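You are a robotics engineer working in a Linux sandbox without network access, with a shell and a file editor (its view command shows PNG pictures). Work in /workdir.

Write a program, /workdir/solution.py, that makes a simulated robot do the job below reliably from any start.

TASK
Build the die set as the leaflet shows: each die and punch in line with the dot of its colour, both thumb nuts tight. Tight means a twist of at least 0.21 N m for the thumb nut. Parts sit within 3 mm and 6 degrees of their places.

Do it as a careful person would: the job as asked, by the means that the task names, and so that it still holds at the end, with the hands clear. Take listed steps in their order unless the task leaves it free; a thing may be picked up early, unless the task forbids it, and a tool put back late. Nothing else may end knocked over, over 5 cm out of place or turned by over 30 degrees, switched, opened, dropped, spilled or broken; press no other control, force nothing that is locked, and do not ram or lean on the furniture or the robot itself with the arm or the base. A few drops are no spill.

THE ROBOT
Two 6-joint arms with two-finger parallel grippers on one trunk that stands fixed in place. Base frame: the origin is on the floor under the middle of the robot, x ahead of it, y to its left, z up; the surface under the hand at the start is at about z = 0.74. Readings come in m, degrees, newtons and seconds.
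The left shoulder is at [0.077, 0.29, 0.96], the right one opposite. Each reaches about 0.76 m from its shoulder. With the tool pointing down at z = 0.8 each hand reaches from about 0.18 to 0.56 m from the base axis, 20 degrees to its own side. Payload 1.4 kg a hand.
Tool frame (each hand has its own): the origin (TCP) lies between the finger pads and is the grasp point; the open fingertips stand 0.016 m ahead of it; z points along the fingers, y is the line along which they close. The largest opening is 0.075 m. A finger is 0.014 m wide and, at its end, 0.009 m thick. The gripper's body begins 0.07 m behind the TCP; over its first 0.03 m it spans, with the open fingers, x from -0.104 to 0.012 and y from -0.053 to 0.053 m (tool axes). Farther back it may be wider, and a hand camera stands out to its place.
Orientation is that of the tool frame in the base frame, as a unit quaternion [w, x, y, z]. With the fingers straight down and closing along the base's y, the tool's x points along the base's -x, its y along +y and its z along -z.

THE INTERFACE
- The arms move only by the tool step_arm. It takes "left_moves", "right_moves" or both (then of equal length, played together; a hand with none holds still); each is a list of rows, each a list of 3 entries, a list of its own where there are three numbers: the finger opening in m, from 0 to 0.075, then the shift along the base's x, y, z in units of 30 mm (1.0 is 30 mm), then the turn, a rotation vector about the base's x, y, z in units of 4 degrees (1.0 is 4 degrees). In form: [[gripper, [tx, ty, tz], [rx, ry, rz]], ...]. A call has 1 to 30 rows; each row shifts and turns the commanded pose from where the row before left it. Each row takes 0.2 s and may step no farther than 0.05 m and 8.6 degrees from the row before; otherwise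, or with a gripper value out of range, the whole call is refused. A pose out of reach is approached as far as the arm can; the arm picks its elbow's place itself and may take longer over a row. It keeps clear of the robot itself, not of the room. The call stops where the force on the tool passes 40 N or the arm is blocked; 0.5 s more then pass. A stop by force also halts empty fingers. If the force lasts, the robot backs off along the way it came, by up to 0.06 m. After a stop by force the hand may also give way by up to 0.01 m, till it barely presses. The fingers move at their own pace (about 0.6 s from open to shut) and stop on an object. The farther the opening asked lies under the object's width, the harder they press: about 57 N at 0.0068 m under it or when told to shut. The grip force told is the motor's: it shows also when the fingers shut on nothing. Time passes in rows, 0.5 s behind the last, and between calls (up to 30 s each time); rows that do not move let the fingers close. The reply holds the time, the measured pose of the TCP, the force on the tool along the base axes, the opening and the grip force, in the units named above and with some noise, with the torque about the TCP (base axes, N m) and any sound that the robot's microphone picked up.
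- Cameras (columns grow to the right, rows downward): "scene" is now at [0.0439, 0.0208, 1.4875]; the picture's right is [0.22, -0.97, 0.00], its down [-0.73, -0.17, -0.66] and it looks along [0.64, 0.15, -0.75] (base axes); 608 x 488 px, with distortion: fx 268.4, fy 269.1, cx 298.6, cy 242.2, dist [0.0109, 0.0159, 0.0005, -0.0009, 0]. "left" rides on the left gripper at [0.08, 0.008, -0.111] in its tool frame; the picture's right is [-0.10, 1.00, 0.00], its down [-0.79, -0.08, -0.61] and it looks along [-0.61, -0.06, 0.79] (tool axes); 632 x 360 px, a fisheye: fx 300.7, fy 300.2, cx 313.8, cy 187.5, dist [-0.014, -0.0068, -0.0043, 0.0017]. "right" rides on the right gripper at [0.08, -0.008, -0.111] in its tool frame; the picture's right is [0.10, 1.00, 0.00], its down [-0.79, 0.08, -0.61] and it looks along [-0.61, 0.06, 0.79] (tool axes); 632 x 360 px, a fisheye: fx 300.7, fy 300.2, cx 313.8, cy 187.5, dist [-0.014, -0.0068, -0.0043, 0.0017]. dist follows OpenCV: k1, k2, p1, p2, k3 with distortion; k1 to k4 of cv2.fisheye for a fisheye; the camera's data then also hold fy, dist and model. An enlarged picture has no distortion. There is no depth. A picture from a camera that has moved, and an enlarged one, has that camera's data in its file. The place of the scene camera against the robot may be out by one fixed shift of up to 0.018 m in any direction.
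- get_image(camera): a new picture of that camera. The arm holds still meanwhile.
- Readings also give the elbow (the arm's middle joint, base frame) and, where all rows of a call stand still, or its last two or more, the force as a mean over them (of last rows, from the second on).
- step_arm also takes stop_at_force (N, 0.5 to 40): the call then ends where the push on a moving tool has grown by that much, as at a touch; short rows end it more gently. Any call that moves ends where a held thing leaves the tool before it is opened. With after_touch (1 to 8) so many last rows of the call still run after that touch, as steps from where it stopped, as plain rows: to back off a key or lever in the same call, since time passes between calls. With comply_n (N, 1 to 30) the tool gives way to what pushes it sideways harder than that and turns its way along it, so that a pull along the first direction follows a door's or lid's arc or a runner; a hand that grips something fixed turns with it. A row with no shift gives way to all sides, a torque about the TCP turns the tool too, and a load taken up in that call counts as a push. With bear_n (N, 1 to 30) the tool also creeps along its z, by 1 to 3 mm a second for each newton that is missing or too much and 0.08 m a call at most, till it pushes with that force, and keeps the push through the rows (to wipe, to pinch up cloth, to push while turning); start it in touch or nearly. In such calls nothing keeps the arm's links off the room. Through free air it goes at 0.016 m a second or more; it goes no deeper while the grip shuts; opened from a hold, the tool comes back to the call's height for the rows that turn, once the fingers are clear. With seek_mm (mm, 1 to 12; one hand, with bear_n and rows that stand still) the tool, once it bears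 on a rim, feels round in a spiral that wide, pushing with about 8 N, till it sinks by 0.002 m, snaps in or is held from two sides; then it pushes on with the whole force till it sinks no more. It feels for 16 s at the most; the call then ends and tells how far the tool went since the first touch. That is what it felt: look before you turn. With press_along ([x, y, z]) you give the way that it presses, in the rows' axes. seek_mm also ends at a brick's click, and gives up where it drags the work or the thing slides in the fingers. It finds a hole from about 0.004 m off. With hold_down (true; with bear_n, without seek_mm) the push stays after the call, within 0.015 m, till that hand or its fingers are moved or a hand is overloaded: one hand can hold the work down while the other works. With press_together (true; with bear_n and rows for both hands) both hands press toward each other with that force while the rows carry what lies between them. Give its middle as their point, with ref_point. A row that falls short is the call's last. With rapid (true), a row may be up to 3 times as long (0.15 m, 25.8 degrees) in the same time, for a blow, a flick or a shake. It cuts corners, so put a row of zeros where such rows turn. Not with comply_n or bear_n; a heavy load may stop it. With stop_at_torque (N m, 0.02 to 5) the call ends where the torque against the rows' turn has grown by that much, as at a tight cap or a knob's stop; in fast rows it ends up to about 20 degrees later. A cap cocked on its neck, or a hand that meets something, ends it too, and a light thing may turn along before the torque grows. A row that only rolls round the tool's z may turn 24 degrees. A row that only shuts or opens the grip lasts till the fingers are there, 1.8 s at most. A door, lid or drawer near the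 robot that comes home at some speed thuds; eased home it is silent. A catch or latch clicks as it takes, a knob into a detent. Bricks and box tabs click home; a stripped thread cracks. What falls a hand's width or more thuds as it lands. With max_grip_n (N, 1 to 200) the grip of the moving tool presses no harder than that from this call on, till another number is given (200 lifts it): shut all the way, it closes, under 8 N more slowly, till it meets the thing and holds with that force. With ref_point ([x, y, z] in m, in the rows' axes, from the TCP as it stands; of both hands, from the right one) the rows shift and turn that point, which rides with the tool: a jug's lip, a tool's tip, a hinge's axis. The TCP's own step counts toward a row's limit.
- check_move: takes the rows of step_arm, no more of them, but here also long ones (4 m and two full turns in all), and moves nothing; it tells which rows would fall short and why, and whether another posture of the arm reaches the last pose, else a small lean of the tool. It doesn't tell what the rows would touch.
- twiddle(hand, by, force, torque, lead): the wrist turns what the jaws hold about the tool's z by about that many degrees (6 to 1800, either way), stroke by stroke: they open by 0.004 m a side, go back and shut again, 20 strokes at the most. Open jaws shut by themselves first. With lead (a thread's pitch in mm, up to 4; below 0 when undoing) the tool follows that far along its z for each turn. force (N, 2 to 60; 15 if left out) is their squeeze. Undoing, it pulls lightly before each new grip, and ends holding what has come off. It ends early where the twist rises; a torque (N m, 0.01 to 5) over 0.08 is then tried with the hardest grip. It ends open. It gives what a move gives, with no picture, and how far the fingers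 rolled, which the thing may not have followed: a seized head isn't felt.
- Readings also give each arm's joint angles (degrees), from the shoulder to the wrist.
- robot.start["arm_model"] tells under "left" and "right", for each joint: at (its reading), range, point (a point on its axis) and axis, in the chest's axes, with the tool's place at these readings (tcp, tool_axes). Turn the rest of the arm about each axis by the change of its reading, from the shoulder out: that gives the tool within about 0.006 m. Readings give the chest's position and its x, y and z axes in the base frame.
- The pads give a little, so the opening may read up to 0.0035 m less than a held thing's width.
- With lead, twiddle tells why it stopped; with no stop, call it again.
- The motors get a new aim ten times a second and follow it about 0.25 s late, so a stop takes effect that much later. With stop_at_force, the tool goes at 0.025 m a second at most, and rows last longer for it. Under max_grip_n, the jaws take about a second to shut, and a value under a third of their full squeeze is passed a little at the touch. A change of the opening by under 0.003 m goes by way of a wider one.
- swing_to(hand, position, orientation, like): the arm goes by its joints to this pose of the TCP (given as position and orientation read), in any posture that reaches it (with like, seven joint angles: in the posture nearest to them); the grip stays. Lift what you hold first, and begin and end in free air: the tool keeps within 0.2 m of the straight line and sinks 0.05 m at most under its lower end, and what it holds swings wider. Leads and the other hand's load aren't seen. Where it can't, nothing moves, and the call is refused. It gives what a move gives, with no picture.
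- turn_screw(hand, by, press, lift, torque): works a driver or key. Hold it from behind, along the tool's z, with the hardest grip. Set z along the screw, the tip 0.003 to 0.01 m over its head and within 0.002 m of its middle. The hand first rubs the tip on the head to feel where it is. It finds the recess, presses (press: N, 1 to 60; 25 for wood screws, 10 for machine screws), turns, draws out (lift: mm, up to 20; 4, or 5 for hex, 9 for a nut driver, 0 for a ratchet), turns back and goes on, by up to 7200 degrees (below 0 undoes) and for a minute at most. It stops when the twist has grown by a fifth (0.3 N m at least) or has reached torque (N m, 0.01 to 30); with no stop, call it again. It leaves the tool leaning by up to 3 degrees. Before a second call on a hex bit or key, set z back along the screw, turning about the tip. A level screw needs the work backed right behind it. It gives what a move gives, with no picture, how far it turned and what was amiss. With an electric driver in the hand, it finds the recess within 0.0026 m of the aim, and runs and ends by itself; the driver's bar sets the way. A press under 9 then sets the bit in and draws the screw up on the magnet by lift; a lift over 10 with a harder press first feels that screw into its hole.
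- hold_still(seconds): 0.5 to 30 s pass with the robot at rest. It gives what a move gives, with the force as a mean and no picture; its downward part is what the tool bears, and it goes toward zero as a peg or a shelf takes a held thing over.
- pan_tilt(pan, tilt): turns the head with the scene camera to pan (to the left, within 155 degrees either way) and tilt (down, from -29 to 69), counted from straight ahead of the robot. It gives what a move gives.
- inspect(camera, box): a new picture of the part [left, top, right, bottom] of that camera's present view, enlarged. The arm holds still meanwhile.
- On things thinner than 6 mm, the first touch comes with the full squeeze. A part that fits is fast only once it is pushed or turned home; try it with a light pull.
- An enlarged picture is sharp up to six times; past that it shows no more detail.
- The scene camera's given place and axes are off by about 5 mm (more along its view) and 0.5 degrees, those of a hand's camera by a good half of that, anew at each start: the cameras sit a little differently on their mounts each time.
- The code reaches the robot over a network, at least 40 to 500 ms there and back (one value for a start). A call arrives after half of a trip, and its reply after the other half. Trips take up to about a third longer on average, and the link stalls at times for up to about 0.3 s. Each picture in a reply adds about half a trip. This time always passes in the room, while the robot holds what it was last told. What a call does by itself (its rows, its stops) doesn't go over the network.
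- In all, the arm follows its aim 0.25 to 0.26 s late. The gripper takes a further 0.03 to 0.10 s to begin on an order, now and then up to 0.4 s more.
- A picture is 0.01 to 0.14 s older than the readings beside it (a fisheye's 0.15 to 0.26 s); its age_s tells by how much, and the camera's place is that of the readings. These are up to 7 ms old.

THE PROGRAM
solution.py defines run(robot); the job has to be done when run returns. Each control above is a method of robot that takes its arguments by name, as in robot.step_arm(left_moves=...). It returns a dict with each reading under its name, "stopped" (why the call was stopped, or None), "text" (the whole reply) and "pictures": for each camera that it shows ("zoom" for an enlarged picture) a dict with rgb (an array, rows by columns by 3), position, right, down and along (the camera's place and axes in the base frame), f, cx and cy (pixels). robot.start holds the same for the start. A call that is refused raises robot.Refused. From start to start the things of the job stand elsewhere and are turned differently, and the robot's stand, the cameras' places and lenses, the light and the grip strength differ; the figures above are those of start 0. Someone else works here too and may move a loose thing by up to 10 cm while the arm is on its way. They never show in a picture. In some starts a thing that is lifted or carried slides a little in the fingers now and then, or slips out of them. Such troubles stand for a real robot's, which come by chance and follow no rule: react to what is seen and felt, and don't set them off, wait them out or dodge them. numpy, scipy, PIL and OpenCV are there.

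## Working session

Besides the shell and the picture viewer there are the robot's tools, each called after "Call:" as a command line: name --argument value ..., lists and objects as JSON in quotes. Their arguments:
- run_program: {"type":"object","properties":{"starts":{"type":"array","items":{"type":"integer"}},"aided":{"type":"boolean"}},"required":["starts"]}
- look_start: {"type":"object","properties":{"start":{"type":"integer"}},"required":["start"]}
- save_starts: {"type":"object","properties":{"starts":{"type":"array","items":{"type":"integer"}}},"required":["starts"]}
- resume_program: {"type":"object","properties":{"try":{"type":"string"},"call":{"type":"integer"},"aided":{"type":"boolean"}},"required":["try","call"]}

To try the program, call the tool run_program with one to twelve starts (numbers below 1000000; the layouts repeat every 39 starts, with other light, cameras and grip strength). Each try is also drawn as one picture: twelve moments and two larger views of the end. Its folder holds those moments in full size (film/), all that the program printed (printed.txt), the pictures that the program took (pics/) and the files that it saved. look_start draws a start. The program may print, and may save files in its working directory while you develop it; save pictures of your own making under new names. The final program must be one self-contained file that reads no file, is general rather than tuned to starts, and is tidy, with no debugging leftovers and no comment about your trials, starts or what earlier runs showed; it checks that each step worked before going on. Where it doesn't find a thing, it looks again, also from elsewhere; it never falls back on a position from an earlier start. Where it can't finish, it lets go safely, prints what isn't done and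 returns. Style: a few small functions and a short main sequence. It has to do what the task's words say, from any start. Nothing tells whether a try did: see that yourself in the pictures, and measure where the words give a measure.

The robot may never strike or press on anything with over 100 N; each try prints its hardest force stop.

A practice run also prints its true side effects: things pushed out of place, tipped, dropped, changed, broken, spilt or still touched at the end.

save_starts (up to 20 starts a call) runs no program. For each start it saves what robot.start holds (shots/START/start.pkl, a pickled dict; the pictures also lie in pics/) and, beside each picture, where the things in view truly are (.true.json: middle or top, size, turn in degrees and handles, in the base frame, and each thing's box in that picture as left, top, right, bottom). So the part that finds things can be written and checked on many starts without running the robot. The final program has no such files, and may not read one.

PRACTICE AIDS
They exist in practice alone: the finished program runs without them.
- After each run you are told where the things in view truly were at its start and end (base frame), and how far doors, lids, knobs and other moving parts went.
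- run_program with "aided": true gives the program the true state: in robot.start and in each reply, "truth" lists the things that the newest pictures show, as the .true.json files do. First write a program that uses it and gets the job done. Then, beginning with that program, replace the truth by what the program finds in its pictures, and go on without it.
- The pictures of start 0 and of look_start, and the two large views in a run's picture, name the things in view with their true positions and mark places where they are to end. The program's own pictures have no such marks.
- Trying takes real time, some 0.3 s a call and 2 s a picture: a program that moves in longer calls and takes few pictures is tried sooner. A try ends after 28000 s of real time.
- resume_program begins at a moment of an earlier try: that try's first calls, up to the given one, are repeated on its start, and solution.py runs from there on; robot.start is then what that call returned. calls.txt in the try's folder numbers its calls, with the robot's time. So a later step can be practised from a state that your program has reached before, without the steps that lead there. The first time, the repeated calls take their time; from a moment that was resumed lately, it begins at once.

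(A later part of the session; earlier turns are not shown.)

```bash
cd /workdir && cat src/40* src/50*
```

```text
# ---------------------------------------------------------------- fitting shapes to pictures

BENCH_RGB, UNPAINTED = np.array([85, 125, 110]), (200, 0, 140)
PAINTS = {  # ranges of hue, saturation and brightness, with the bench balanced to BENCH_RGB
    "bench": ((140, 180), (0.2, 0.45), (0.15, 1)),
    "green": ((105, 148), (0.27, 1), (0.15, 1)),
    "red": ((-25, 11), (0.28, 1), (0.15, 1)),
    "yellow": ((36, 65), (0.3, 1), (0.3, 1)),
    "blue": ((205, 238), (0.42, 1), (0.2, 1)),
    "purple": ((243, 300), (0.25, 1), (0.08, 1)),
    "orange": ((10, 33), (0.6, 1), (0.25, 1)),
    "bronze": ((12, 95), (0.25, 1), (0.05, 1)),
    "black": ((180, 300), (0, 0.6), (0, 0.45)),
    "silver": ((185, 300), (0, 0.45), (0.25, 1)),
}
Fit = namedtuple("Fit", "score pose information pull")
NO_FIT = Fit(0.0, None, None, None)


def camera_pose(picture):
    sides = np.array([picture["right"], picture["down"], picture["along"]]).T
    return make_pose(picture["position"], Rotation.from_matrix(sides))


def hidden(points, eye, bodies):
    """Which points cannot be seen from the eye; each body is given by its planes."""
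    planes = np.array(bodies)
    at_eye = planes[..., :3] @ eye + planes[..., 3] + 0.3 * MM
    slope = np.tensordot(points - eye, planes[..., :3], (1, 2))
    crossing = -at_eye / np.where(slope == 0, 1e-12, slope)
    enters = np.where(slope < 0, crossing, 0).max(2)
    leaves = np.where(slope < 0, 1, crossing).min(2)
    return (enters < np.minimum(leaves, 1)).any(1)


def window_mean(images, numbers, pixels, reach):
    """The mean of the windows round these pixels, each cut from its own half-size image."""
    total = np.zeros((2 * reach + 1, 2 * reach + 1), np.float32)
    for number, (u, v) in zip(numbers, (pixels / 2 - reach).round().astype(int).tolist()):
        top, left = max(-v, 0), max(-u, 0)
        window = images[number][v + top:max(v + len(total), 0), u + left:max(u + len(total), 0)]
        total[top:top + window.shape[0], left:left + window.shape[1]] += window
    return total / len(pixels)


class View:
    """A picture without distortion, and the frame of its camera."""

    def __init__(self, rgb, focal, centre, camera):
        self.rgb, self.focal, self.centre, self.camera = rgb, focal, np.array(centre), camera
        self.size, self.masks = np.array(rgb.shape[1::-1]), {}
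        self.image = cv2.GaussianBlur(255 * (rgb.astype(np.float32) / 255) ** 0.75, (0, 0), 0.7)

    def project(self, points):
        return self.centre + self.focal * points[..., :2] / np.maximum(points[..., 2:], 0.01)

    def on_level(self, pixels, z):
        """Where the rays through these pixels meet the height z."""
        pose = self.camera.pose
        rays = np.c_[(pixels - self.centre) / self.focal, np.ones(len(pixels))] @ pose[:3, :3].T
        return pose[:3, 3] + rays * (z - pose[Z, 3]) / rays[:, 2:]

    def shows(self, points, bodies):
        pixels = self.project(points)
        return ((pixels > 3) & (pixels < self.size - 4)).all(1) & ~hidden(points, np.zeros(3), bodies)

    @cached_property
    def hsv(self):
        smooth = cv2.GaussianBlur(self.rgb.astype(np.float32) / 255, (0, 0), 0.8)
        hue, saturation, value = cv2.split(cv2.cvtColor(smooth, cv2.COLOR_RGB2HSV))
        bench = (np.abs(hue - 160) < 22) & (np.abs(saturation - 0.32) < 0.12) & (value > 0.2)
        if bench.mean() > 0.03:
            gain = BENCH_RGB / 255 / np.median(smooth[bench][::7], axis=0)
            smooth *= gain / gain.mean() * np.clip(gain.mean(), 0.7, 1.3)
        return cv2.split(cv2.cvtColor(np.minimum(smooth, 1), cv2.COLOR_RGB2HSV))

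    def mask(self, paint):
        if paint not in self.masks:
            ((low, high), saturations, values), (hue, saturation, value) = PAINTS[paint], self.hsv
            fits = ((hue >= low) & (hue <= high)) | (hue >= low + 360)
            if saturations[0] == 0:
                fits |= saturation < 0.14
            for channel, (least, most) in ((saturation, saturations), (value, values)):
                fits &= (channel >= least) & (channel <= most)
            self.masks[paint] = fits.astype(np.uint8)
        return self.masks[paint]

    def share(self, paint, points):
        """The share of these points, or of each set of them, that is seen on that paint."""
        pixels = np.clip(self.project(points).round().astype(int), 0, self.size - 1)
        return self.mask(paint)[pixels[..., 1], pixels[..., 0]].mean(-1)

    @cached_property
    def ridges(self):
        """At half size and for eight directions, how near each pixel is to an edge across it."""
        small = cv2.resize(self.image, None, fx=0.5, fy=0.5, interpolation=cv2.INTER_AREA)
        dx, dy = (cv2.Sobel(small, cv2.CV_32F, *order) / 8 for order in ((1, 0), (0, 1)))
        across = [norm(dx * float(np.cos(a)) + dy * float(np.sin(a)), axis=2) for a in np.arange(8) * np.pi / 8]
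        maps = []
        for k in range(8):
            strength = np.maximum(across[k] - across[k - 4], 0)
            near = cv2.GaussianBlur(cv2.dilate(strength / (strength + 6), np.ones((3, 3))), (0, 0), 1)
            maps.append(near - 0.7 * cv2.blur(near, (21, 21)))
        return maps

    def edges_near(self, pixels, normals, reach):
        """For each pixel, the place and strength of the likeliest edge along its normal."""
        steps = np.arange(-reach - 1, reach + 1.1, 0.5)
        probes = pixels[:, None] + steps[:, None] * normals[:, None]
        tangents = normals[:, None, ::-1] * [1, -1]
        profile = sum(cv2.remap(self.image, (probes + aside * tangents).astype(np.float32), None, cv2.INTER_LINEAR,
                                borderMode=cv2.BORDER_REPLICATE) for aside in (-1, 0, 1)) / 3
        slope, steps = norm(profile[:, 2:] - profile[:, :-2], axis=2), steps[2:-2]
        before, here, after = slope[:, :-2], slope[:, 1:-1], slope[:, 2:]
        worth = np.sqrt(here) * (here >= before) * (here >= after) * np.exp(-0.7 * (steps / reach) ** 2)
        best = np.arange(len(pixels)), worth.argmax(1)
        bend = np.minimum(before[best] - 2 * here[best] + after[best], -1e-6)
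        offsets = steps[best[1]] + np.clip(0.25 * (before[best] - after[best]) / bend, -0.5, 0.5)
        return pixels + offsets[:, None] * normals, here[best] * (worth[best] > 0)


def as_view(picture, camera):
    return View(picture["rgb"], picture["f"], (picture["cx"], picture["cy"]), camera)


class Fitter:
    """Fits a shape to a view. Poses are in the camera's frame: the guess, nudged by root @ whims."""
    EDGE_SLACK, SHARP = 0.15 * MM, 3.0

    def __init__(self, view, shape, paint, guess, doubt, bodies):
        self.view, self.shape, self.paint, self.guess, self.bodies = view, shape, paint, guess, bodies
        spreads, ways = np.linalg.eigh(doubt)
        self.root = ways * np.sqrt(np.maximum(spreads, 0))
        self.choose_edges(np.zeros(6))

    def pose(self, whims):
        return nudge(self.guess, self.root @ whims)

    def visible(self, pose, points):
        own = [solid.planes @ inv(pose) for solid in self.shape.solids]
        return self.view.shows(carry(pose, points), self.bodies + own)

    def choose_edges(self, whims):
        pose = self.pose(whims)
        points, tangents, numbers = self.shape.outline(inv(pose)[:3, 3])
        shown = self.visible(pose, points)
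        self.points, self.tangents = points[shown], tangents[shown]
        self.members = numbers[shown, None] == np.unique(numbers[shown])
        return len(self.points) >= 12

    def linearise(self, whims):
        """The edge points' pixels and normals, and how far a twist moves them along these."""
        pose = self.pose(whims)
        points = carry(pose, self.points)
        pixels = self.view.project(points)
        along = self.view.project(points + 0.1 * MM * self.tangents @ pose[:3, :3].T) - pixels
        normals = along[:, ::-1] * [1, -1] / (norm(along, axis=1, keepdims=True) + 1e-12)
        depth = points[:, 2:]
        push = self.view.focal / depth * np.c_[normals, -(normals * points[:, :2]).sum(1, keepdims=True) / depth]
        return pixels, normals, np.c_[push, np.cross(points - pose[:3, 3], push)]

    def solve(self, whims, targets, trust, scale):
        """Robust steps that draw the edge points to their targets; each edge may be a little off as a whole."""
        slack = 0.15 + self.EDGE_SLACK * self.view.focal / self.guess[Z, 3]
        share = self.members @ np.minimum(1, 10 / self.members.sum(0))
        unknowns = np.r_[whims, np.zeros(self.members.shape[1])]
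        for step in range(4):
            pixels, normals, jacobian = self.linearise(unknowns[:6])
            design = np.c_[jacobian @ self.root, slack * self.members]
            misses = ((targets - pixels) * normals).sum(1) - design[:, 6:] @ unknowns[6:]
            weights = trust * share / (1 + (misses / (scale * (2 if step == 0 else 1))) ** 2) / scale ** 2
            normal = design.T @ (design * weights[:, None]) + np.eye(len(unknowns))
            change = np.linalg.solve(normal, design.T @ (weights * misses) - unknowns)
            unknowns, misses = unknowns + change, misses - design @ change
        full = np.c_[jacobian, design[:, 6:]]
        inner = full.T @ (full * weights[:, None])
        information = inner[:6, :6] - inner[:6, 6:] @ np.linalg.solve(normal[6:, 6:], inner[6:, :6])
        seen = np.c_[jacobian, design[:, 6:]].T @ (weights * (misses + design @ unknowns))
        pull = seen[:6] - inner[:6, 6:] @ np.linalg.solve(normal[6:, 6:], seen[6:])
        return unknowns, misses, information, pull

    def refine(self, whims, reach):
        noise = 0.3 + 0.04 * MM * self.view.focal / self.guess[Z, 3]
        for step, span in enumerate(np.geomspace(reach, 2 + 2 * noise, 5)):
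            if step in (0, 3) and not self.choose_edges(whims):
                return NO_FIT
            targets, strengths = self.view.edges_near(*self.linearise(whims)[:2], span)
            trust = strengths ** 2 / (strengths ** 2 + (1.5 * self.SHARP) ** 2)
            scale = noise if step == 4 else max(noise, span / 4)
            unknowns, misses, information, pull = self.solve(whims, targets, trust, scale)
            whims = unknowns[:6]
        held = (strengths > self.SHARP) & (np.abs(misses) < 1.6 * noise)
        score = held.mean() - 0.004 * whims @ whims - 0.02 * np.mean(unknowns[6:] ** 2)
        return Fit(score * min(1.0, self.paint_share(self.pose(whims)) / 0.5), self.pose(whims), information, pull)

    def painted(self, pose):
        return self.shape.painted[self.visible(pose, self.shape.painted) & bool(self.paint)]

    def paint_share(self, pose):
        points = self.painted(pose)
        return self.view.share(self.paint, carry(pose, points)) if len(points) else 1.0

    def votes(self, whims, reach, painted):
        """How well the outline matches for each shift of it, in steps of two pixels."""
        pixels, normals, _ = self.linearise(whims)
        ways = np.round(np.arctan2(normals[:, 1], normals[:, 0]) * 8 / np.pi).astype(int) % 8
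        votes = window_mean(self.view.ridges, ways, pixels, reach)
        if len(painted):
            spots = self.view.project(carry(self.pose(whims), painted))
            votes += 0.4 * window_mean([self.view.mask(self.paint)[::2, ::2]], [0] * len(spots), spots, reach)
        return pixels, votes

    def starts(self, slides, count):
        """The likeliest poses when the guess may be far off; slides maps whims to the shift in the picture."""
        reach = int(min(1.7 * norm(slides, 2), 90)) + 2
        steps = np.moveaxis(np.mgrid[-reach:reach + 1, -reach:reach + 1][::-1], 0, -1) * 2.0
        penalty = 0.006 * (steps @ inv(slides @ slides.T + 4 * np.eye(2)) * steps).sum(2)
        unslide = np.eye(6) - np.linalg.pinv(slides) @ slides
        found, painted = [], self.painted(self.guess)
        for whims in np.r_[np.zeros((1, 6)), np.random.default_rng(0).normal(size=(count, 6)) * 1.2] @ unslide:
            pixels, votes = self.votes(whims, reach, painted)
            votes = votes - penalty - 0.003 * whims @ whims
            best = np.unravel_index(votes.argmax(), votes.shape)
            found.append((votes[best], whims + np.linalg.pinv(slides) @ steps[best], pixels + steps[best]))
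        found.sort(key=lambda entry: -entry[0])
        return [self.solve(whims, targets, 1.0, 3.0)[0][:6] for _, whims, targets in found[:1 + min(count // 8, 2)]]

    def run(self):
        if len(self.points) < 12:
            return NO_FIT
        _, normals, jacobian = self.linearise(np.zeros(6))
        moves = jacobian @ self.root
        spread = np.sqrt((moves ** 2).sum(1).mean())
        starts = [np.zeros(6)]
        if spread > 2:
            slides = np.linalg.solve(normals.T @ normals + 0.1 * np.eye(2), normals.T @ moves)
            warp = np.sqrt(((moves - normals @ slides) ** 2).sum(1).mean())
            starts = self.starts(slides, int(min(warp ** 2, 50)))
        return max((self.refine(whims, np.clip(3 + 2 * spread, 4, 7)) for whims in starts), key=lambda fit: fit.score)


# ---------------------------------------------------------------- the bench and what is on it

COLOURS = ("green", "red", "yellow", "blue")
KIT = ([("base", "silver"), ("holder", "silver"), ("punch plate", "silver"), ("stripper plate", "black"),
        ("top plate", "orange")] + list(product(("die", "punch"), COLOURS))
       + 2 * [("spacer", "bronze"), ("spring", "purple"), ("nut", "black")])
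STAND = box((-200, 168), (-430, 430), (860, 892))
FURNITURE = [box(xs, (-1200, 1200), zs) for xs, zs in (  # about the bench's middle: its top, the wall, the window sill
    ((-225, 600), (-30, 0)), ((230, 600), (0, 700)), ((160, 600), (211, 261)))]
GOOD_FIT, SURE_FIT = 0.45, 0.62
Rest = namedtuple("Rest", "parent local spread")


def is_flat(thing):
    return thing.kind.endswith("plate") or thing.kind in ("base", "holder")


def is_over(flat, point):
    return (np.abs(carry(inv(flat.pose), point[None])[0, :2]) < flat.shape.solids[0].corners[:, :2].max(0)).all()


def on_floor(shape, attitude, z):
    """The attitude, raised or lowered till the shape rests at the height z."""
    return shift(z=z - carry(attitude, shape.corners)[:, Z].min()) @ attitude


class World:
    def __init__(self):
        self.belief, self.arms = Belief(), []
        self.kit = [Thing(self.belief, kind, paint) for kind, paint in KIT]
        self.base, self.holder = self.kit[:2]
        self.leaflet, self.rack = Thing(self.belief, "leaflet", "bench"), Thing(self.belief, "rack")
        self.head, self.bench, self.bench_half = Frame(self.belief), Frame(self.belief), None

    def things(self):
        return [thing for thing in self.kit + [self.leaflet, self.rack] if thing.found]

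    def parts(self, kind, paint=None):
        return [thing for thing in self.kit if thing.kind == kind and paint in (None, thing.paint)]

    def solids(self, but):
        """(solid, pose) pairs for the furniture and all things but one."""
        poses = [([STAND], np.eye(4)), (FURNITURE, self.bench.pose)][:1 + (self.bench_half is not None)]
        poses += [(thing.shape.solids, thing.pose) for thing in self.things() if thing is not but]
        return [(solid, pose) for solids, pose in poses for solid in solids]

    def bodies(self, origin, but):
        """The planes of all that can block the sight, in the frame of the origin."""
        hands = [(solid, pose) for arm in self.arms for pose in [arm.tool.pose] for solid in arm.blinds()]
        return [solid.planes @ inv(pose) @ origin for solid, pose in self.solids(but) + hands]

    def fit(self, view, thing, bodies=None, slack=np.zeros((6, 1))):
        guess, jacobian = thing.seen_from(view.camera)
        added = jacobian[:, thing.slot] @ slack
        doubt = jacobian @ self.belief.cov @ jacobian.T + added @ added.T
        return Fitter(view, thing.shape, thing.paint, guess, doubt,
                      bodies or self.bodies(view.camera.pose, thing)).run()

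    def accept(self, view, thing, fit):
        self.belief.learn(thing.seen_from(view.camera)[1], fit.information, fit.pull)

    def observe(self, view, thing, slack=None):
        """Corrects the belief by the thing's edges; tells whether it was seen. It may have moved by the slack."""
        fit = self.fit(view, thing)
        if slack is not None and fit.score < 0.75:
            moved = self.fit(view, thing, slack=slack)
            if moved.score > max(fit.score + 0.12, GOOD_FIT + 0.05):
                fit = moved
                thing.loosen(slack)
        if fit.score > GOOD_FIT:
            self.accept(view, thing, fit)
        return fit.score > GOOD_FIT

    def set_bench(self, view):
        """Finds the bench as the largest patch of its colour."""
        mask = cv2.morphologyEx(view.mask("bench"), cv2.MORPH_OPEN, np.ones((3, 3)))
        if mask.mean() < 0.02:
            raise Trouble("the bench is not in sight")
        middle, (length, depth), yaw = footprint(view.on_level(max(contours(mask), key=cv2.contourArea), BENCH_Z))
        self.bench.put(None, shift(*middle, BENCH_Z) @ turn(Z, yaw % np.pi - np.pi / 2), np.zeros(6))
        self.anchor(self.bench, view.camera)
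        self.bench_half = np.array([depth, length]) / 2

    def find_leaflet(self, view):
        """The leaflet stands where its border has the bench's colour outside, but not inside."""
        x, y, yaw = np.meshgrid(np.arange(-60, 61, 8), np.arange(-140, 141, 8), np.arange(-12, 13, 2))
        poses = (shift(x * MM, y * MM) @ turn(Z, yaw * DEG)).reshape(-1, 4, 4)
        seen = inv(view.camera.pose) @ self.bench.pose @ poses
        outside, inside = (view.share("bench", carry(seen, leaflet_border(margin))) for margin in (7, -7))
        self.leaflet.put(self.bench, poses[(outside - inside).argmax()], sigmas([5, 6, 0], [0, 0, 1.2]))
        self.leaflet.found = True
        self.observe(view, self.leaflet)

    def on_bench(self, points, margin=0.0):
        return (np.abs(carry(inv(self.bench.pose), points)[..., :2]) < self.bench_half - margin).all(-1)

    def patches(self, view, thing):
        """Outlines of what has the thing's paint and is not explained by something else."""
        mask, to_camera = view.mask(thing.paint).copy(), inv(view.camera.pose)

        def outline(pose, corners):
            return cv2.convexHull(view.project(carry(to_camera @ pose, corners)).astype(np.int32))

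        over_bench = box(*np.outer(self.bench_half / MM, (-1, 1)), (0, 40)).corners
        mask &= cv2.fillConvexPoly(np.zeros_like(mask), outline(self.bench.pose, over_bench), 1)
        for other in self.things():
            inside = cv2.fillConvexPoly(np.zeros_like(mask), outline(other.pose, other.shape.solids[0].corners), 1)
            if other is self.leaflet or other.paint == thing.paint or cv2.mean(mask, inside)[0] > 0.3:
                mask[inside > 0] = 0
        cv2.drawContours(mask, contours(cv2.morphologyEx(mask, cv2.MORPH_CLOSE, np.ones((3, 3)))), -1, 1, cv2.FILLED)
        brush = 17 if is_flat(thing) else 13 if thing.paint == "black" else 3
        return contours(cv2.morphologyEx(mask, cv2.MORPH_OPEN, cv2.getStructuringElement(cv2.MORPH_ELLIPSE, [brush] * 2)))

    def flat_rests(self, view, thing, patch):
        loose = thing.kind.endswith("plate")
        for z in BENCH_Z + MM * np.array([0, RAIL_TOP] if loose else [0]):
            middle, _, yaw = footprint(view.on_level(patch, z + thing.shape.solids[0].corners[:, Z].max()))
            for flip in (0, np.pi) if thing is self.base else (0,):
                yield Rest(None, shift(*middle, z) @ turn(Z, yaw + flip),
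                           sigmas([8, 8, 4], [7, 4, 4]) if loose else sigmas([10, 10, 0], [0, 0, 4]))

    def round_rests(self, view, thing, patch, upright):
        spot = cv2.convexHull(patch)[:, 0]
        spot = np.array([cv2.minEnclosingCircle(spot)[0]])
        painted = thing.shape.solids[0].corners.mean(0)[None]
        if upright and thing.kind in ("die", "punch") and self.holder.found:
            for x, y in HOLDER_SEATS:
                seat = shift(x * MM, y * MM, HOLDER_TOP * MM - thing.shape.drums[0].foot * MM)
                head = carry(self.holder.pose @ seat, painted)
                if norm(view.on_level(spot, head[0, Z]) - head) < 10 * MM:
                    yield Rest(self.holder, seat, sigmas([0.5, 0.5, 0.3], [0.5, 0.5, 0]))
        attitudes = [np.eye(4)] if upright else [turn(X, np.pi)] + [
            turn(Z, yaw) @ turn(Y, np.pi / 2) for yaw in np.arange(12) * np.pi / 6]
        flats = [other for other in self.things() if is_flat(other)]
        for attitude, floor in product(attitudes, [None] + flats):
            level = carry(floor.pose, floor.shape.solids[0].corners)[:, Z].max() if floor else BENCH_Z
            pose = on_floor(thing.shape, attitude, level)
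            head = carry(pose, painted)[0]
            pose = shift(*view.on_level(spot, head[Z])[0] - head) @ pose
            below = [flat for flat in flats if is_over(flat, pose[:3, 3])]
            if (floor in below) if floor else not {self.base, self.holder} & set(below):
                lying = abs(attitude[Z, Z]) < 0.5
                yield Rest(None, pose, sigmas([3, 3, 1], [3, 3, 10]) if lying else sigmas([3, 3, 0], 0))

    def best_rest(self, view, thing, rests):
        """Of (patch, rest) pairs, the rest whose edges fit the view best."""
        best, bodies = (NO_FIT, None), self.bodies(view.camera.pose, thing)
        for patch, rest in rests:
            thing.put(*rest)
            corners = view.project(carry(thing.seen_from(view.camera)[0], thing.shape.solids[0].corners))
            share = cv2.contourArea(patch) / cv2.contourArea(cv2.convexHull(corners.astype(np.float32)))
            if 0.25 < share < 2.2 and self.on_bench(thing.pose[None, :3, 3], 20 * MM * is_flat(thing)):
                self.anchor(thing, view.camera)
                fit = self.fit(view, thing, bodies)
                fit = fit._replace(score=fit.score - 0.15 * max(0.0, abs(np.log(share)) - 0.2))
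                best = max(best, (fit, rest), key=lambda pair: pair[0].score)
        return best

    def anchor(self, thing, camera):
        """Lets a thing that was placed by a picture share the errors of that picture's camera."""
        if thing.parent is None:
            pose, drift = camera.locate()
            ray = thing.local[:3, 3] - pose[:3, 3]
            along_level = np.diag([1.0, 1, 1, 0, 0, 1])
            along_level[:3, Z] -= ray / ray[Z]
            change = np.eye(Belief.SIZE)
            change[thing.slot] += along_level @ lever(ray) @ drift
            self.belief.cov = change @ self.belief.cov @ change.T

    def search(self, view, thing):
        """Looks for the thing all over the view, however it lies."""
        thing.found = False
        patches = self.patches(view, thing)
        if is_flat(thing):
            fit, rest = self.best_rest(view, thing, [(p, r) for p in patches for r in self.flat_rests(view, thing, p)])
        else:
            fit, rest = NO_FIT, None
            for upright in (True, False):
                if fit.score < SURE_FIT:
                    rests = [(p, r) for p in patches for r in self.round_rests(view, thing, p, upright)]
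                    other, its_rest = self.best_rest(view, thing, rests)
                    if other.score > fit.score + (0 if upright else 0.1):
                        fit, rest = other, its_rest
        if fit.score > GOOD_FIT:
            thing.put(*rest)
            self.anchor(thing, view.camera)
            self.accept(view, thing, fit)
            thing.found = True
        return fit

    def find_rack(self, view):
        """The rack is looked for under the stripper plate."""
        pose = self.parts("stripper plate")[0].pose
        self.rack.put(None, shift(*pose[:2, 3], BENCH_Z) @ turn(Z, heading(pose)), sigmas([5, 10, 0], [0, 0, 2]))
        self.anchor(self.rack, view.camera)
        self.rack.found = self.observe(view, self.rack)

    def read_dots(self, view):
        """The colours of the base's dots, along its x."""
        base = self.base.seen_from(view.camera)[0]
        shares = {(colour, x): view.share(colour, carry(base, ring(3, BASE_TOP, x, DOT_ROW)[0]))
                  for colour, x in product(COLOURS, STATIONS)}
        order = max(permutations(COLOURS), key=lambda colours: sum(map(shares.get, zip(colours, STATIONS))))
        if sorted(map(shares.get, zip(order, STATIONS)))[1] < 0.3:
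            raise Trouble("the dots on the base cannot be read")
        return dict(zip(order, STATIONS))


def contours(mask):
    return [patch[:, 0] for patch in cv2.findContours(mask, cv2.RETR_EXTERNAL, cv2.CHAIN_APPROX_NONE)[0]]


def footprint(points):
    """The middle, the long and the short side, and the long side's heading of the rectangle round the points."""
    middle, sides, angle = cv2.minAreaRect(points[:, :2].astype(np.float32))
    return middle, sorted(sides, reverse=True), (angle + 90 * (sides[0] < sides[1])) * DEG


def mosaic(pictures, camera, focal=1000):
    """Joins enlarged pictures that were taken from one place."""
    spans = np.array([[(corner - np.array([p["cx"], p["cy"]])) * focal / p["f"]
                       for corner in (0, np.array(p["rgb"].shape[1::-1]) - 1)] for p in pictures])
    centre = -np.floor(spans[:, 0].min(0))
    rgb = np.full((*np.ceil(spans[:, 1].max(0) + centre).astype(int)[::-1], 3), UNPAINTED, np.uint8)
    for picture, (start, _) in zip(pictures, spans):
        cv2.warpAffine(picture["rgb"], np.c_[np.eye(2) * focal / picture["f"], start + centre], rgb.shape[1::-1], rgb,
                       cv2.INTER_LINEAR, cv2.BORDER_TRANSPARENT)
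    return View(rgb, focal, centre, camera)
```

```bash
cd /workdir && cat src/60* src/70*
```

```text
# ---------------------------------------------------------------- moving an arm

PARKED = np.array([-85, -10, 110, 80, 90, 0]) * DEG
JOINT_LAG = np.array([0.25, 0.2, 0.2, 0.33, 0.38, 0.35]) * DEG
LAG_BY_LOAD = np.array([0, 0.056, 0.045, 0.1, 0.1, 0.1]) * DEG
FULL_OPENING = 75 * MM
WRIST_BALLS = np.array([[0, 0, 0, 45], [-35, 0, 35, 38], [-62, 0, 74, 42]]) * MM


@cache
def hand_cloud(opening):
    """Balls (x, y, z, radius) that stand for the gripper, with the opening in mm."""
    tips, roots = zip(*(finger(side, opening) for side in (-1, 1)))
    groups = [(tips, 5 * MM, 0), (roots, 9 * MM, 1 * MM), ([PALM], 9 * MM, 2 * MM)]
    balls = [[*point, radius] for solids, spacing, radius in groups for s in solids for point in s.skin(spacing)]
    camera = [[88, y, -121, 17] for y in (-7, 7)] + [[x, 0, -123, 11] for x in range(0, 80, 13)]
    return np.vstack([balls, np.array(camera + [[-44, 0, z, 40] for z in (-115, -140, -170)]) * MM])


def clearances(points, radii, solids, reach=25 * MM):
    """For each set of balls and each solid near any of them, the distance between them, up to the reach."""
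    rows, grown = [np.full(len(points), reach)], reach + radii
    low, high = (points - grown[:, None]).min(1), (points + grown[:, None]).max(1)
    for solid, pose in solids:
        corners = carry(pose, solid.corners)
        least, most = corners.min(0), corners.max(0)
        sets = np.flatnonzero(((low < most) & (high > least)).all(1))
        if len(sets):
            near = np.ones((len(sets), len(radii)), bool)
            for axis in (X, Y, Z):
                near &= np.abs(points[sets, :, axis] - (least + most)[axis] / 2) < (most - least)[axis] / 2 + grown
            which, ball = np.nonzero(near)
            planes = solid.planes @ inv(pose)
            distances = (planes[:, :3] @ points[sets[which], ball].T + planes[:, 3:]).max(0) - radii[ball]
            rows.append(np.full(len(points), reach))
            np.minimum.at(rows[-1], sets[which], distances)
    return np.array(rows).T


class Arm:
    def __init__(self, robot, world, name):
        self.robot, self.world, self.name, self.side = robot, world, name, SIDES[name]
        self.aim, self.moves = self.read_pose(robot.start), 4
        self.tool = Tool(world.belief, self.side, self.read_joints(robot.start))
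        self.lens = robot.start["pictures"][name]
        self.camera = Frame(world.belief, self.tool, inv(self.aim) @ camera_pose(self.lens), sigmas(3, 0.35))
        self.opening = self.width = FULL_OPENING
        self.held = None

    def read_pose(self, reply):
        w, x, y, z = reply[f"{self.name}_orientation"]
        return make_pose(reply[f"{self.name}_position"], Rotation.from_quat([x, y, z, w]))

    def read_joints(self, reply):
        """The joint readings, made finer by the reading of the tool's pose."""
        q = np.delete(reply[f"{self.name}_joint angles"], 2) * DEG
        frames, weights = links(self.side, q), 0.03 * DEG / sigmas(0.05, 0.07)
        twists = joint_twists(self.side, frames) * weights[:, None]
        rest = gap(self.read_pose(reply), frames[-1]) * weights
        return q + np.linalg.solve(twists.T @ twists + np.eye(6), twists.T @ rest)

    def read(self, reply):
        self.tool.moved(self.read_joints(reply))
        self.width = reply[f"{self.name}_width"]

    def resume(self, reply):
        """Goes on from where a call that ends by itself has left the hand."""
        self.read(reply)
        self.aim, self.moves = self.read_pose(reply), 0

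    def blinds(self):
        opening = round(self.width / MM)
        return [PALM, *finger(-1, opening), *finger(1, opening)]

    def rows_to(self, poses):
        """Rows that lead the aim through the poses, in steps that the robot takes without rounding."""
        rows, grain = [], sigmas(0.1, 0.01)
        for pose in poses:
            step = gap(pose, self.aim)
            for left in range(int(max(norm(step[:3]) / (49 * MM), norm(step[3:]) / (8.4 * DEG))) + 1, 0, -1):
                step = (gap(pose, self.aim) / left / grain).round() * grain
                rows.append([float(self.opening), (step[:3] / 0.03).tolist(), (step[3:] / (4 * DEG)).tolist()])
                self.aim = nudge(self.aim, step)
        return rows

    def send(self, poses):
        rows = self.rows_to(poses)
        for first in range(0, len(rows), 30):
            reply = self.robot.step_arm(**{f"{self.name}_moves": rows[first:first + 30]})
            if reply["stopped"]:
                self.resume(reply)
                raise Trouble(f"the {self.name} arm {reply['stopped']}")
            self.read(reply)

    def lag(self, q):
        """How far friction lets each joint trail its aim."""
        return JOINT_LAG + LAG_BY_LOAD * np.abs(gravity_torques(self.side, links(self.side, q)))

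    def follow(self, path, stride, free=True):
        """Leads the joints along the path, aiming ahead by their lag; free moves show where the aim truly is."""
        start, last = self.tool.q, path[-1] - path[max(len(path) - 4, 0)]
        lead = self.lag(path[-1]) * np.sign(last) * (np.abs(last) > 0.05 * DEG)
        aims = np.vstack([joints_for(self.side, self.aim)[0], path[1:] + lead])
        aims = np.clip(aims, *(JOINT_RANGE + [0.3 * DEG, -0.3 * DEG]).T)
        aims[:, 2] = np.maximum(aims[:, 2], FOREARM_BEND + DEG)
        poses = links(self.side, spaced(self.side, aims, stride))[-1]
        self.send([*poses[1:], poses[-1]])
        if free:
            strain, lag = aims[-1] - self.tool.q, self.lag(self.tool.q)
            slid = (np.abs(self.tool.q - start) > 0.4 * DEG) & (lead != 0)
            surplus = strain - np.where(slid, lead, np.clip(strain, -lag, lag))
            self.aim = links(self.side, aims[-1] - surplus / min(self.moves + 1, 5))[-1]
            self.moves += slid.sum() > 2

    def joints_to(self, pose):
        rough = self.tool.exact_joints(pose, self.tool.way)
        return self.tool.exact_joints(pose, np.clip(self.tool.way + (rough - self.tool.q) / (0.25 * DEG), -1, 1))

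    def slide(self, pose, stride=15 * MM, free=True):
        """Moves the tool along a straight line to the pose."""
        here, end = self.tool.pose, self.joints_to(pose)
        twist = gap(pose, here)
        shares = np.linspace(0, 1, int(norm(twist[:3]) / (8 * MM)) + 2)
        path = self.tool.rough_joints(np.array([nudge(here, twist * share) for share in shares]))[0]
        path += np.outer(1 - shares, self.tool.q - path[0]) + np.outer(shares, end - path[-1])
        self.follow(path, stride, free)

    def miss(self, pose, point):
        """How far a point of the tool is from where the pose would have it."""
        return (carry(pose, point[None]) - carry(self.tool.pose, point[None]))[0]

    def settle(self, pose, across, up=1.5 * MM, point=np.zeros(3), tries=5):
        """Brings the tool to the pose, within the given distances across and up."""
        for _ in range(tries):
            miss = self.miss(pose, point)
            if norm(miss[:2]) < across and abs(miss[Z]) < up and norm(gap(pose, self.tool.pose)[3:]) < 1.2 * DEG:
                return True
            self.slide(pose)
        return False

    def rise(self, height, stride=15 * MM):
        self.slide(shift(z=height) @ self.tool.pose, stride)

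    def grip(self, opening):
        self.opening = opening
        self.send([self.aim])

    def gaps(self, tools, balls, solids):
        """The distances of the solids from the wrist and from these balls of the tool, at each of its poses."""
        wrists = links(self.side, joints_for(self.side, tools)[0])[3]
        points = [carry(poses.astype(np.float32), cloud[:, :3].astype(np.float32))
                  for poses, cloud in ((tools, balls), (wrists, WRIST_BALLS))]
        return clearances(np.concatenate(points, 1), np.r_[balls[:, 3], WRIST_BALLS[:, 3]], solids)

    def room(self, path, solids):
        """The least distance of the arm and its load from the solids, at each of these joint readings."""
        tools = links(self.side, path + self.world.belief.mean[self.tool.offset])[-1]
        balls = hand_cloud(round((self.width if self.held else max(self.opening, self.width)) / MM))
        if self.held:
            load = carry(self.held.seen_from(self.tool)[0], self.held.shape.skin)
            balls = np.vstack([balls, np.c_[load, np.zeros(len(load))]])
        return self.gaps(self.tool.locate(path[-1], np.zeros(6))[0] @ inv(tools[-1]) @ tools, balls, solids).min(1)

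    def ladder(self, q):
        """Joint readings from q upward in steps of 20 mm: straight up, or as nearly so as the arm can."""
        rungs, limits = [q], (JOINT_RANGE + [3 * DEG, -3 * DEG]).T
        for _ in range(8):
            frames = links(self.side, rungs[-1])
            q, reach = joints_for(self.side, shift(z=20 * MM) @ frames[-1])
            if reach < 4 * MM or (np.clip(q, *limits) != q).any():
                twists = joint_twists(self.side, frames) * np.array([1, 1, 1, 0.1, 0.1, 0.1])[:, None]
                wish = np.r_[20 * MM * (np.array([0, 0, 1]) - 0.25 * frames[0][:3, X]), 0, 0, 0]
                q = rungs[-1] + np.linalg.solve(twists.T @ twists + 0.001 * np.eye(6), twists.T @ wish)
            rungs.append(np.clip(q, *limits))
        return rungs

    def travel(self, goal):
        """Goes by the joints to these readings, on the lowest way that is clear."""
        solids, start = self.world.solids(self.held), self.tool.q
        ends, ascent, descent = self.room(np.array([start, goal]), solids), self.ladder(start), self.ladder(goal)
        best = (-np.inf, None)
        for first, second in sorted(product((0, 2, 4, 6, 8), repeat=2), key=sum):
            path = spaced(self.side, np.array(ascent[:first + 1] + descent[second::-1]), 12 * MM)
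            places = links(self.side, path)[-1][:, :3, 3]
            from_ends = norm(places[:, None, :2] - places[[0, -1], :2], axis=2)
            wanted = np.minimum((ends - 3 * MM + 0.4 * from_ends).min(1), 22 * MM)
            best = max(best, ((self.room(path, solids) - wanted).min(), path), key=lambda way: way[0])
            if best[0] >= 0:
                break
        if best[0] < -10 * MM:
            raise Trouble(f"there is no clear way for the {self.name} arm")
        self.follow(best[1], 32 * MM if self.held else 42 * MM)

    def park(self):
        if np.abs(self.tool.q - PARKED).max() > 3 * DEG:
            self.travel(PARKED)

    def view(self, points, least=190):
        """An enlarged picture round these points of the base frame."""
        rays = carry(inv(self.camera.pose), points)
        aside = norm(rays[:, :2], axis=1, keepdims=True) + 1e-9
        pixels = [self.lens["cx"], self.lens["cy"]] + self.lens["f"] * np.arctan2(aside, rays[:, 2:]) * rays[:, :2] / aside
        size = np.array(self.lens["rgb"].shape[1::-1]) - 1
        pixels = np.clip(pixels, 0, size)
        half = np.clip(np.ptp(pixels, axis=0).max() + 30, least, size.min()) / 2
        middle = np.clip((pixels.min(0) + pixels.max(0)) / 2, half, size - half)
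        area = np.r_[middle - half, middle + half].round().astype(int).tolist()
        return as_view(self.robot.inspect(camera=self.name, box=area)["pictures"]["zoom"], self.camera)

    def see_fingers(self):
        """Learns from the open fingers' outline how the camera sits on the hand."""
        view = self.view(carry(self.tool.pose, box((0, 1), (-45, 45), (-10, 20)).corners))
        guess, jacobian = self.tool.seen_from(self.camera)
        fit = Fitter(view, FINGER_OUTLINES, None, guess, self.tool.doubt(self.camera), []).run()
        if fit.score > SURE_FIT:
            self.world.belief.learn(jacobian, fit.information, fit.pull)
        return fit.score > SURE_FIT


def spaced(side, path, stride):
    """The joint path in even rows, none of which takes the tool farther than the stride or 7.5 degrees."""
    shares = np.linspace(0, len(path) - 1, 8 * len(path) + 17)
    fine = np.array([np.interp(shares, np.arange(len(path)), column) for column in path.T]).T
    poses = links(side, fine)[-1]
    shifts = norm(np.diff(poses[:, :3, 3], axis=0), axis=1)
    turns = norm(np.diff(poses[:, :3, :3], axis=0), axis=(1, 2)) / np.sqrt(2)
    rows = np.r_[0, np.cumsum(np.maximum(shifts / stride, turns / (7.5 * DEG)) + 1e-9)]
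    marks = np.linspace(0, rows[-1], int(rows[-1]) + 2)
    return np.array([np.interp(marks, rows, column) for column in fine.T]).T


# ---------------------------------------------------------------- choosing grasps

DOWN = turn(Y, np.pi)
SPINS = turn(Z, np.arange(0, 360, 10) * DEG)
TILTS = np.array([-45, -30, -20, -10, 0, 10, 20, 28, 35, 42, 48, 54]) * DEG
TIP_HEIGHT = {"die": 14.5, "punch": 53, "spacer": 5, "spring": 18, "nut": 7}
HOVER, PICK_GAP, RELEASE_GAP = 40 * MM, 14 * MM, 9 * MM
SIGHT_LINE = np.c_[np.linspace([80, 0, -112], [16, 0, -14], 14), np.full(14, -2)] * MM

# A place for a part, in a frame: it meets its hole or pin `entry` above the pose, and may be let go `drop` above it.
Goal = namedtuple("Goal", "frame pose entry drop")
Move = namedtuple("Move", "cost arm grasp goal")
NO_MOVE = Move(np.inf, None, None, None)


def is_round(thing):
    return not is_flat(thing)


def grip_width(thing):
    return np.ptp(thing.shape.solids[0].corners[:, Y]) / (np.cos(15 * DEG) if is_round(thing) else 1)


def symmetries(thing):
    return SPINS if is_round(thing) else SPINS[::18]


def placed(goal):
    return (goal.frame.pose if goal.frame else np.eye(4)) @ goal.pose


def tilted(tilts):
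    """The tool tilted about its closing line, with the lowest corners of its pads level with the origin."""
    corner = 6.5 * MM * np.clip(tilts / (45 * DEG), -1, 1)
    raised = shift(z=(6.5 * MM - np.abs(corner)) * np.abs(np.sin(tilts)))
    return raised @ turn(Y, -tilts) @ DOWN @ shift(0.5 * MM - corner, 0, -16.5 * MM)


def grid(*ranges):
    return np.array(list(product(*ranges)), float).T


def plate_grasps(thing, finely):
    tilts, rolls, offsets = (grid(range(-48, 55, 6), range(-20, 21, 4), range(-72, 73, 9)) if finely else
                             grid((-30, -20, -10, 0, 10, 20, 35), (0, -7, 7), (0, -15, 15, -28, 28)))
    middle = thing.shape.height / 2
    poses = (shift(offsets * MM, 0, middle) @ turn(X, rolls * DEG) @ shift(z=min(2 * MM - middle, -3.5 * MM))
             @ tilted(tilts * DEG))
    return SPINS[::18] @ poses[:, None], (tilts / 30) ** 2 + (rolls / 5) ** 2 + (offsets / 22) ** 2


def upright_grasps(thing, finely):
    tilts, rolls = grid(range(-57, 64, 3), range(-24, 25, 6)) if finely else grid(TILTS / DEG, [0])
    head, slant = thing.shape.drums[0], np.abs(np.sin(rolls * DEG))
    tips = np.minimum(TIP_HEIGHT[thing.kind] + 25 * slant, head.top - 3.5 - head.radius * slant)
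    poses = turn(Z, (tilts + rolls) % 10 * DEG) @ shift(z=tips * MM) @ turn(X, rolls * DEG) @ tilted(tilts * DEG)
    return SPINS @ poses[:, None], (tilts / 28) ** 2 + (rolls / 7) ** 2


def grasps(thing, pose, finely):
    """Tool poses in the thing's frame, each with its variants by symmetry, and what each costs."""
    if is_flat(thing):
        return plate_grasps(thing, finely)
    if lean(pose) < 30 * DEG:
        return upright_grasps(thing, finely)
    tools, costs = tilted(TILTS), (TILTS / (28 * DEG)) ** 2
    head = carry(pose, thing.shape.solids[0].corners)
    foot = shift(*head.mean(0)[:2], max(head[:, Z].min() + 2.5 * MM, head.mean(0)[Z] - 7 * MM))
    if lean(pose) > 150 * DEG:
        return inv(pose) @ foot @ SPINS @ tools[:, None], costs
    along = np.arctan2(pose[Y, Z], pose[X, Z]) + np.array([0, np.pi])
    return (inv(pose) @ foot @ turn(Z, along)[:, None] @ tools).reshape(-1, 1, 4, 4), np.tile(costs, 2)


def strain(arm, tools, lift):
    """How near the arm comes to its limits, at these tool poses and the lift above them."""
    worst = 0
    for poses in (tools, shift(z=lift) @ tools):
        q, reach = arm.tool.rough_joints(poses)
        spare = np.minimum(q - JOINT_RANGE[:, 0], JOINT_RANGE[:, 1] - q)
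        cost = 12 * MM / np.maximum(reach, 1e-6) + (4 * DEG / np.maximum(spare, 1e-6)).sum(-1)
        worst = np.maximum(worst, np.where((reach > 3 * MM) & (spare > 2 * DEG).all(-1), cost, np.inf))
    return worst


def pose_costs(arm, tools, lift, opening, solids):
    """The strain, and how near the solids come to the gripper and to its camera's line of sight."""
    costs = strain(arm, tools, lift)
    balls = np.vstack([SIGHT_LINE, hand_cloud(round(opening / MM))])
    some = np.vstack([balls[::12], balls[-12:]])
    for height, cloud, weight in ((0, some, 0), (lift, some, 0), (0, balls, 1)) if solids else ():
        rest = np.isfinite(costs)
        gaps = arm.gaps(shift(z=height) @ tools[rest], cloud, solids)
        crowding = (3 * MM / np.maximum(gaps, 1e-6) - 0.12).sum(1)
        costs[rest] += np.where(gaps.min(1) > 1.2 * MM, weight * crowding, np.inf)
    return costs


def lift_for(thing):
    """How far a thing is raised when it is picked."""
    return max(HOVER, thing.shape.drums[0].foot * MM + 15 * MM if is_round(thing) else 0)


def release_costs(arm, thing, holds, goal, solids):
    """For tool poses in the thing's frame: the cost of each variant at the goal, and the height to let go at."""
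    tools = placed(goal) @ symmetries(thing) @ holds[:, None]
    costs, heights = np.full(tools.shape[:2], np.inf), np.zeros(tools.shape[:2])
    for height in np.linspace(0, goal.drop, 4 if goal.drop and solids else 1):
        rest = costs > 6
        new = pose_costs(arm, shift(z=height) @ tools[rest], goal.entry + 15 * MM - height,
                         grip_width(thing) + RELEASE_GAP, solids) + 2 * height / max(goal.drop, MM)
        heights[rest] = np.where(new < costs[rest], height, heights[rest])
        costs[rest] = np.minimum(costs[rest], new)
    return costs, heights


class Picks:
    """The ways to pick a thing from a pose with one arm."""

    def __init__(self, arm, thing, pose, solids, finely=False):
        self.arm, self.thing = arm, thing
        if arm.held is thing and pose is None:
            self.holds, self.costs = arm.tool.seen_from(thing)[0][None], np.zeros(1)
            return
        variants, own = grasps(thing, pose, finely)
        costs = pose_costs(arm, pose @ variants, lift_for(thing), grip_width(thing) + PICK_GAP, solids) + own[:, None]
        order = [i for i in np.argsort(costs.min(1))[:24] if np.isfinite(costs[i].min())]
        self.holds, self.costs = variants[order, costs[order].argmin(1)], costs[order].min(1)

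    def to(self, goal, solids):
        if not len(self.costs):
            return NO_MOVE
        costs = self.costs + release_costs(self.arm, self.thing, self.holds, goal, solids)[0].min(1)
        if goal.entry:
            costs += (lean(DOWN @ self.holds) / (22 * DEG)) ** 2
            costs[np.abs(self.holds[:, Z, Y]) > np.sin(10 * DEG)] = np.inf
        return Move(costs.min(), self.arm, self.holds[costs.argmin()], goal)


def cheapest(moves):
    return min(moves, key=lambda move: move.cost)


def rest_stops(world, thing):
    """Free places on the bench where the thing can be set down to be picked anew."""
    spots = carry(world.bench.pose, grid(*(np.arange(-half, half, 30 * MM) for half in world.bench_half), [0]).T)
    spots = spots[world.on_bench(spots, 45 * MM)]
    attitudes = [turn(Z, yaw * DEG) for yaw in (0, 45, 90, 135)] if is_flat(thing) else [np.eye(4)]
    if is_round(thing) and lean(thing.pose) > 60 * DEG:
        attitudes += [turn(Z, yaw * DEG) @ turn(Y, np.pi / 2) for yaw in (0, 90, 180, 270)]
    others = [(solid, pose) for solid, pose in world.solids(thing) if solid not in [STAND, *FURNITURE]]
    for attitude in attitudes[thing.kind == "punch":]:
        poses = shift(*spots.T) @ on_floor(thing.shape, attitude, 0)
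        points = carry(poses, thing.shape.skin[::3])
        free = clearances(points, np.zeros(points.shape[1]), others, 30 * MM).min(1) >= 30 * MM
        free &= world.on_bench(points, 25 * MM).all(1)
        yield from (Goal(None, pose, 0.0, 0.0) for pose in poses[free])


def next_move(world, thing, goal, stops=()):
    """The move that takes the thing to its goal, or to a stop from which it is easier to get there."""
    solids = world.solids(thing)
    picks = [Picks(arm, thing, None, solids) for arm in world.arms if arm.held is thing]
    if not picks:
        picks = [Picks(arm, thing, thing.pose, solids) for arm in world.arms]
        if min(pick.costs.min(initial=np.inf) for pick in picks) > 6:
            picks += [Picks(arm, thing, thing.pose, solids, finely=True) for arm in world.arms]
    best = cheapest(pick.to(goal, solids) for pick in picks)
    if best.cost < 11:
        return best

    def by_way_of(stop, solids):
        first = cheapest(pick.to(stop, solids) for pick in picks)
        if first.cost == np.inf:
            return first
        second = cheapest(Picks(arm, thing, placed(stop), solids).to(goal, solids) for arm in world.arms)
        return first._replace(cost=first.cost + min(second.cost, 40 + 10 * lean(stop.pose)) + 1)

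    stops = [*stops, *rest_stops(world, thing)]
    chosen = np.random.default_rng(0).permutation(len(stops))[:70]
    hopes = sorted((by_way_of(stops[i], None) for i in chosen), key=lambda move: move.cost)
    for count, hope in enumerate(hopes[:12]):
        if hope.cost < best.cost and (count < 4 or best.cost > 25):
            best = cheapest([best, by_way_of(hope.goal, solids)])
    if best.cost == np.inf:
        raise Trouble(f"the {thing} cannot be reached")
    return best
```

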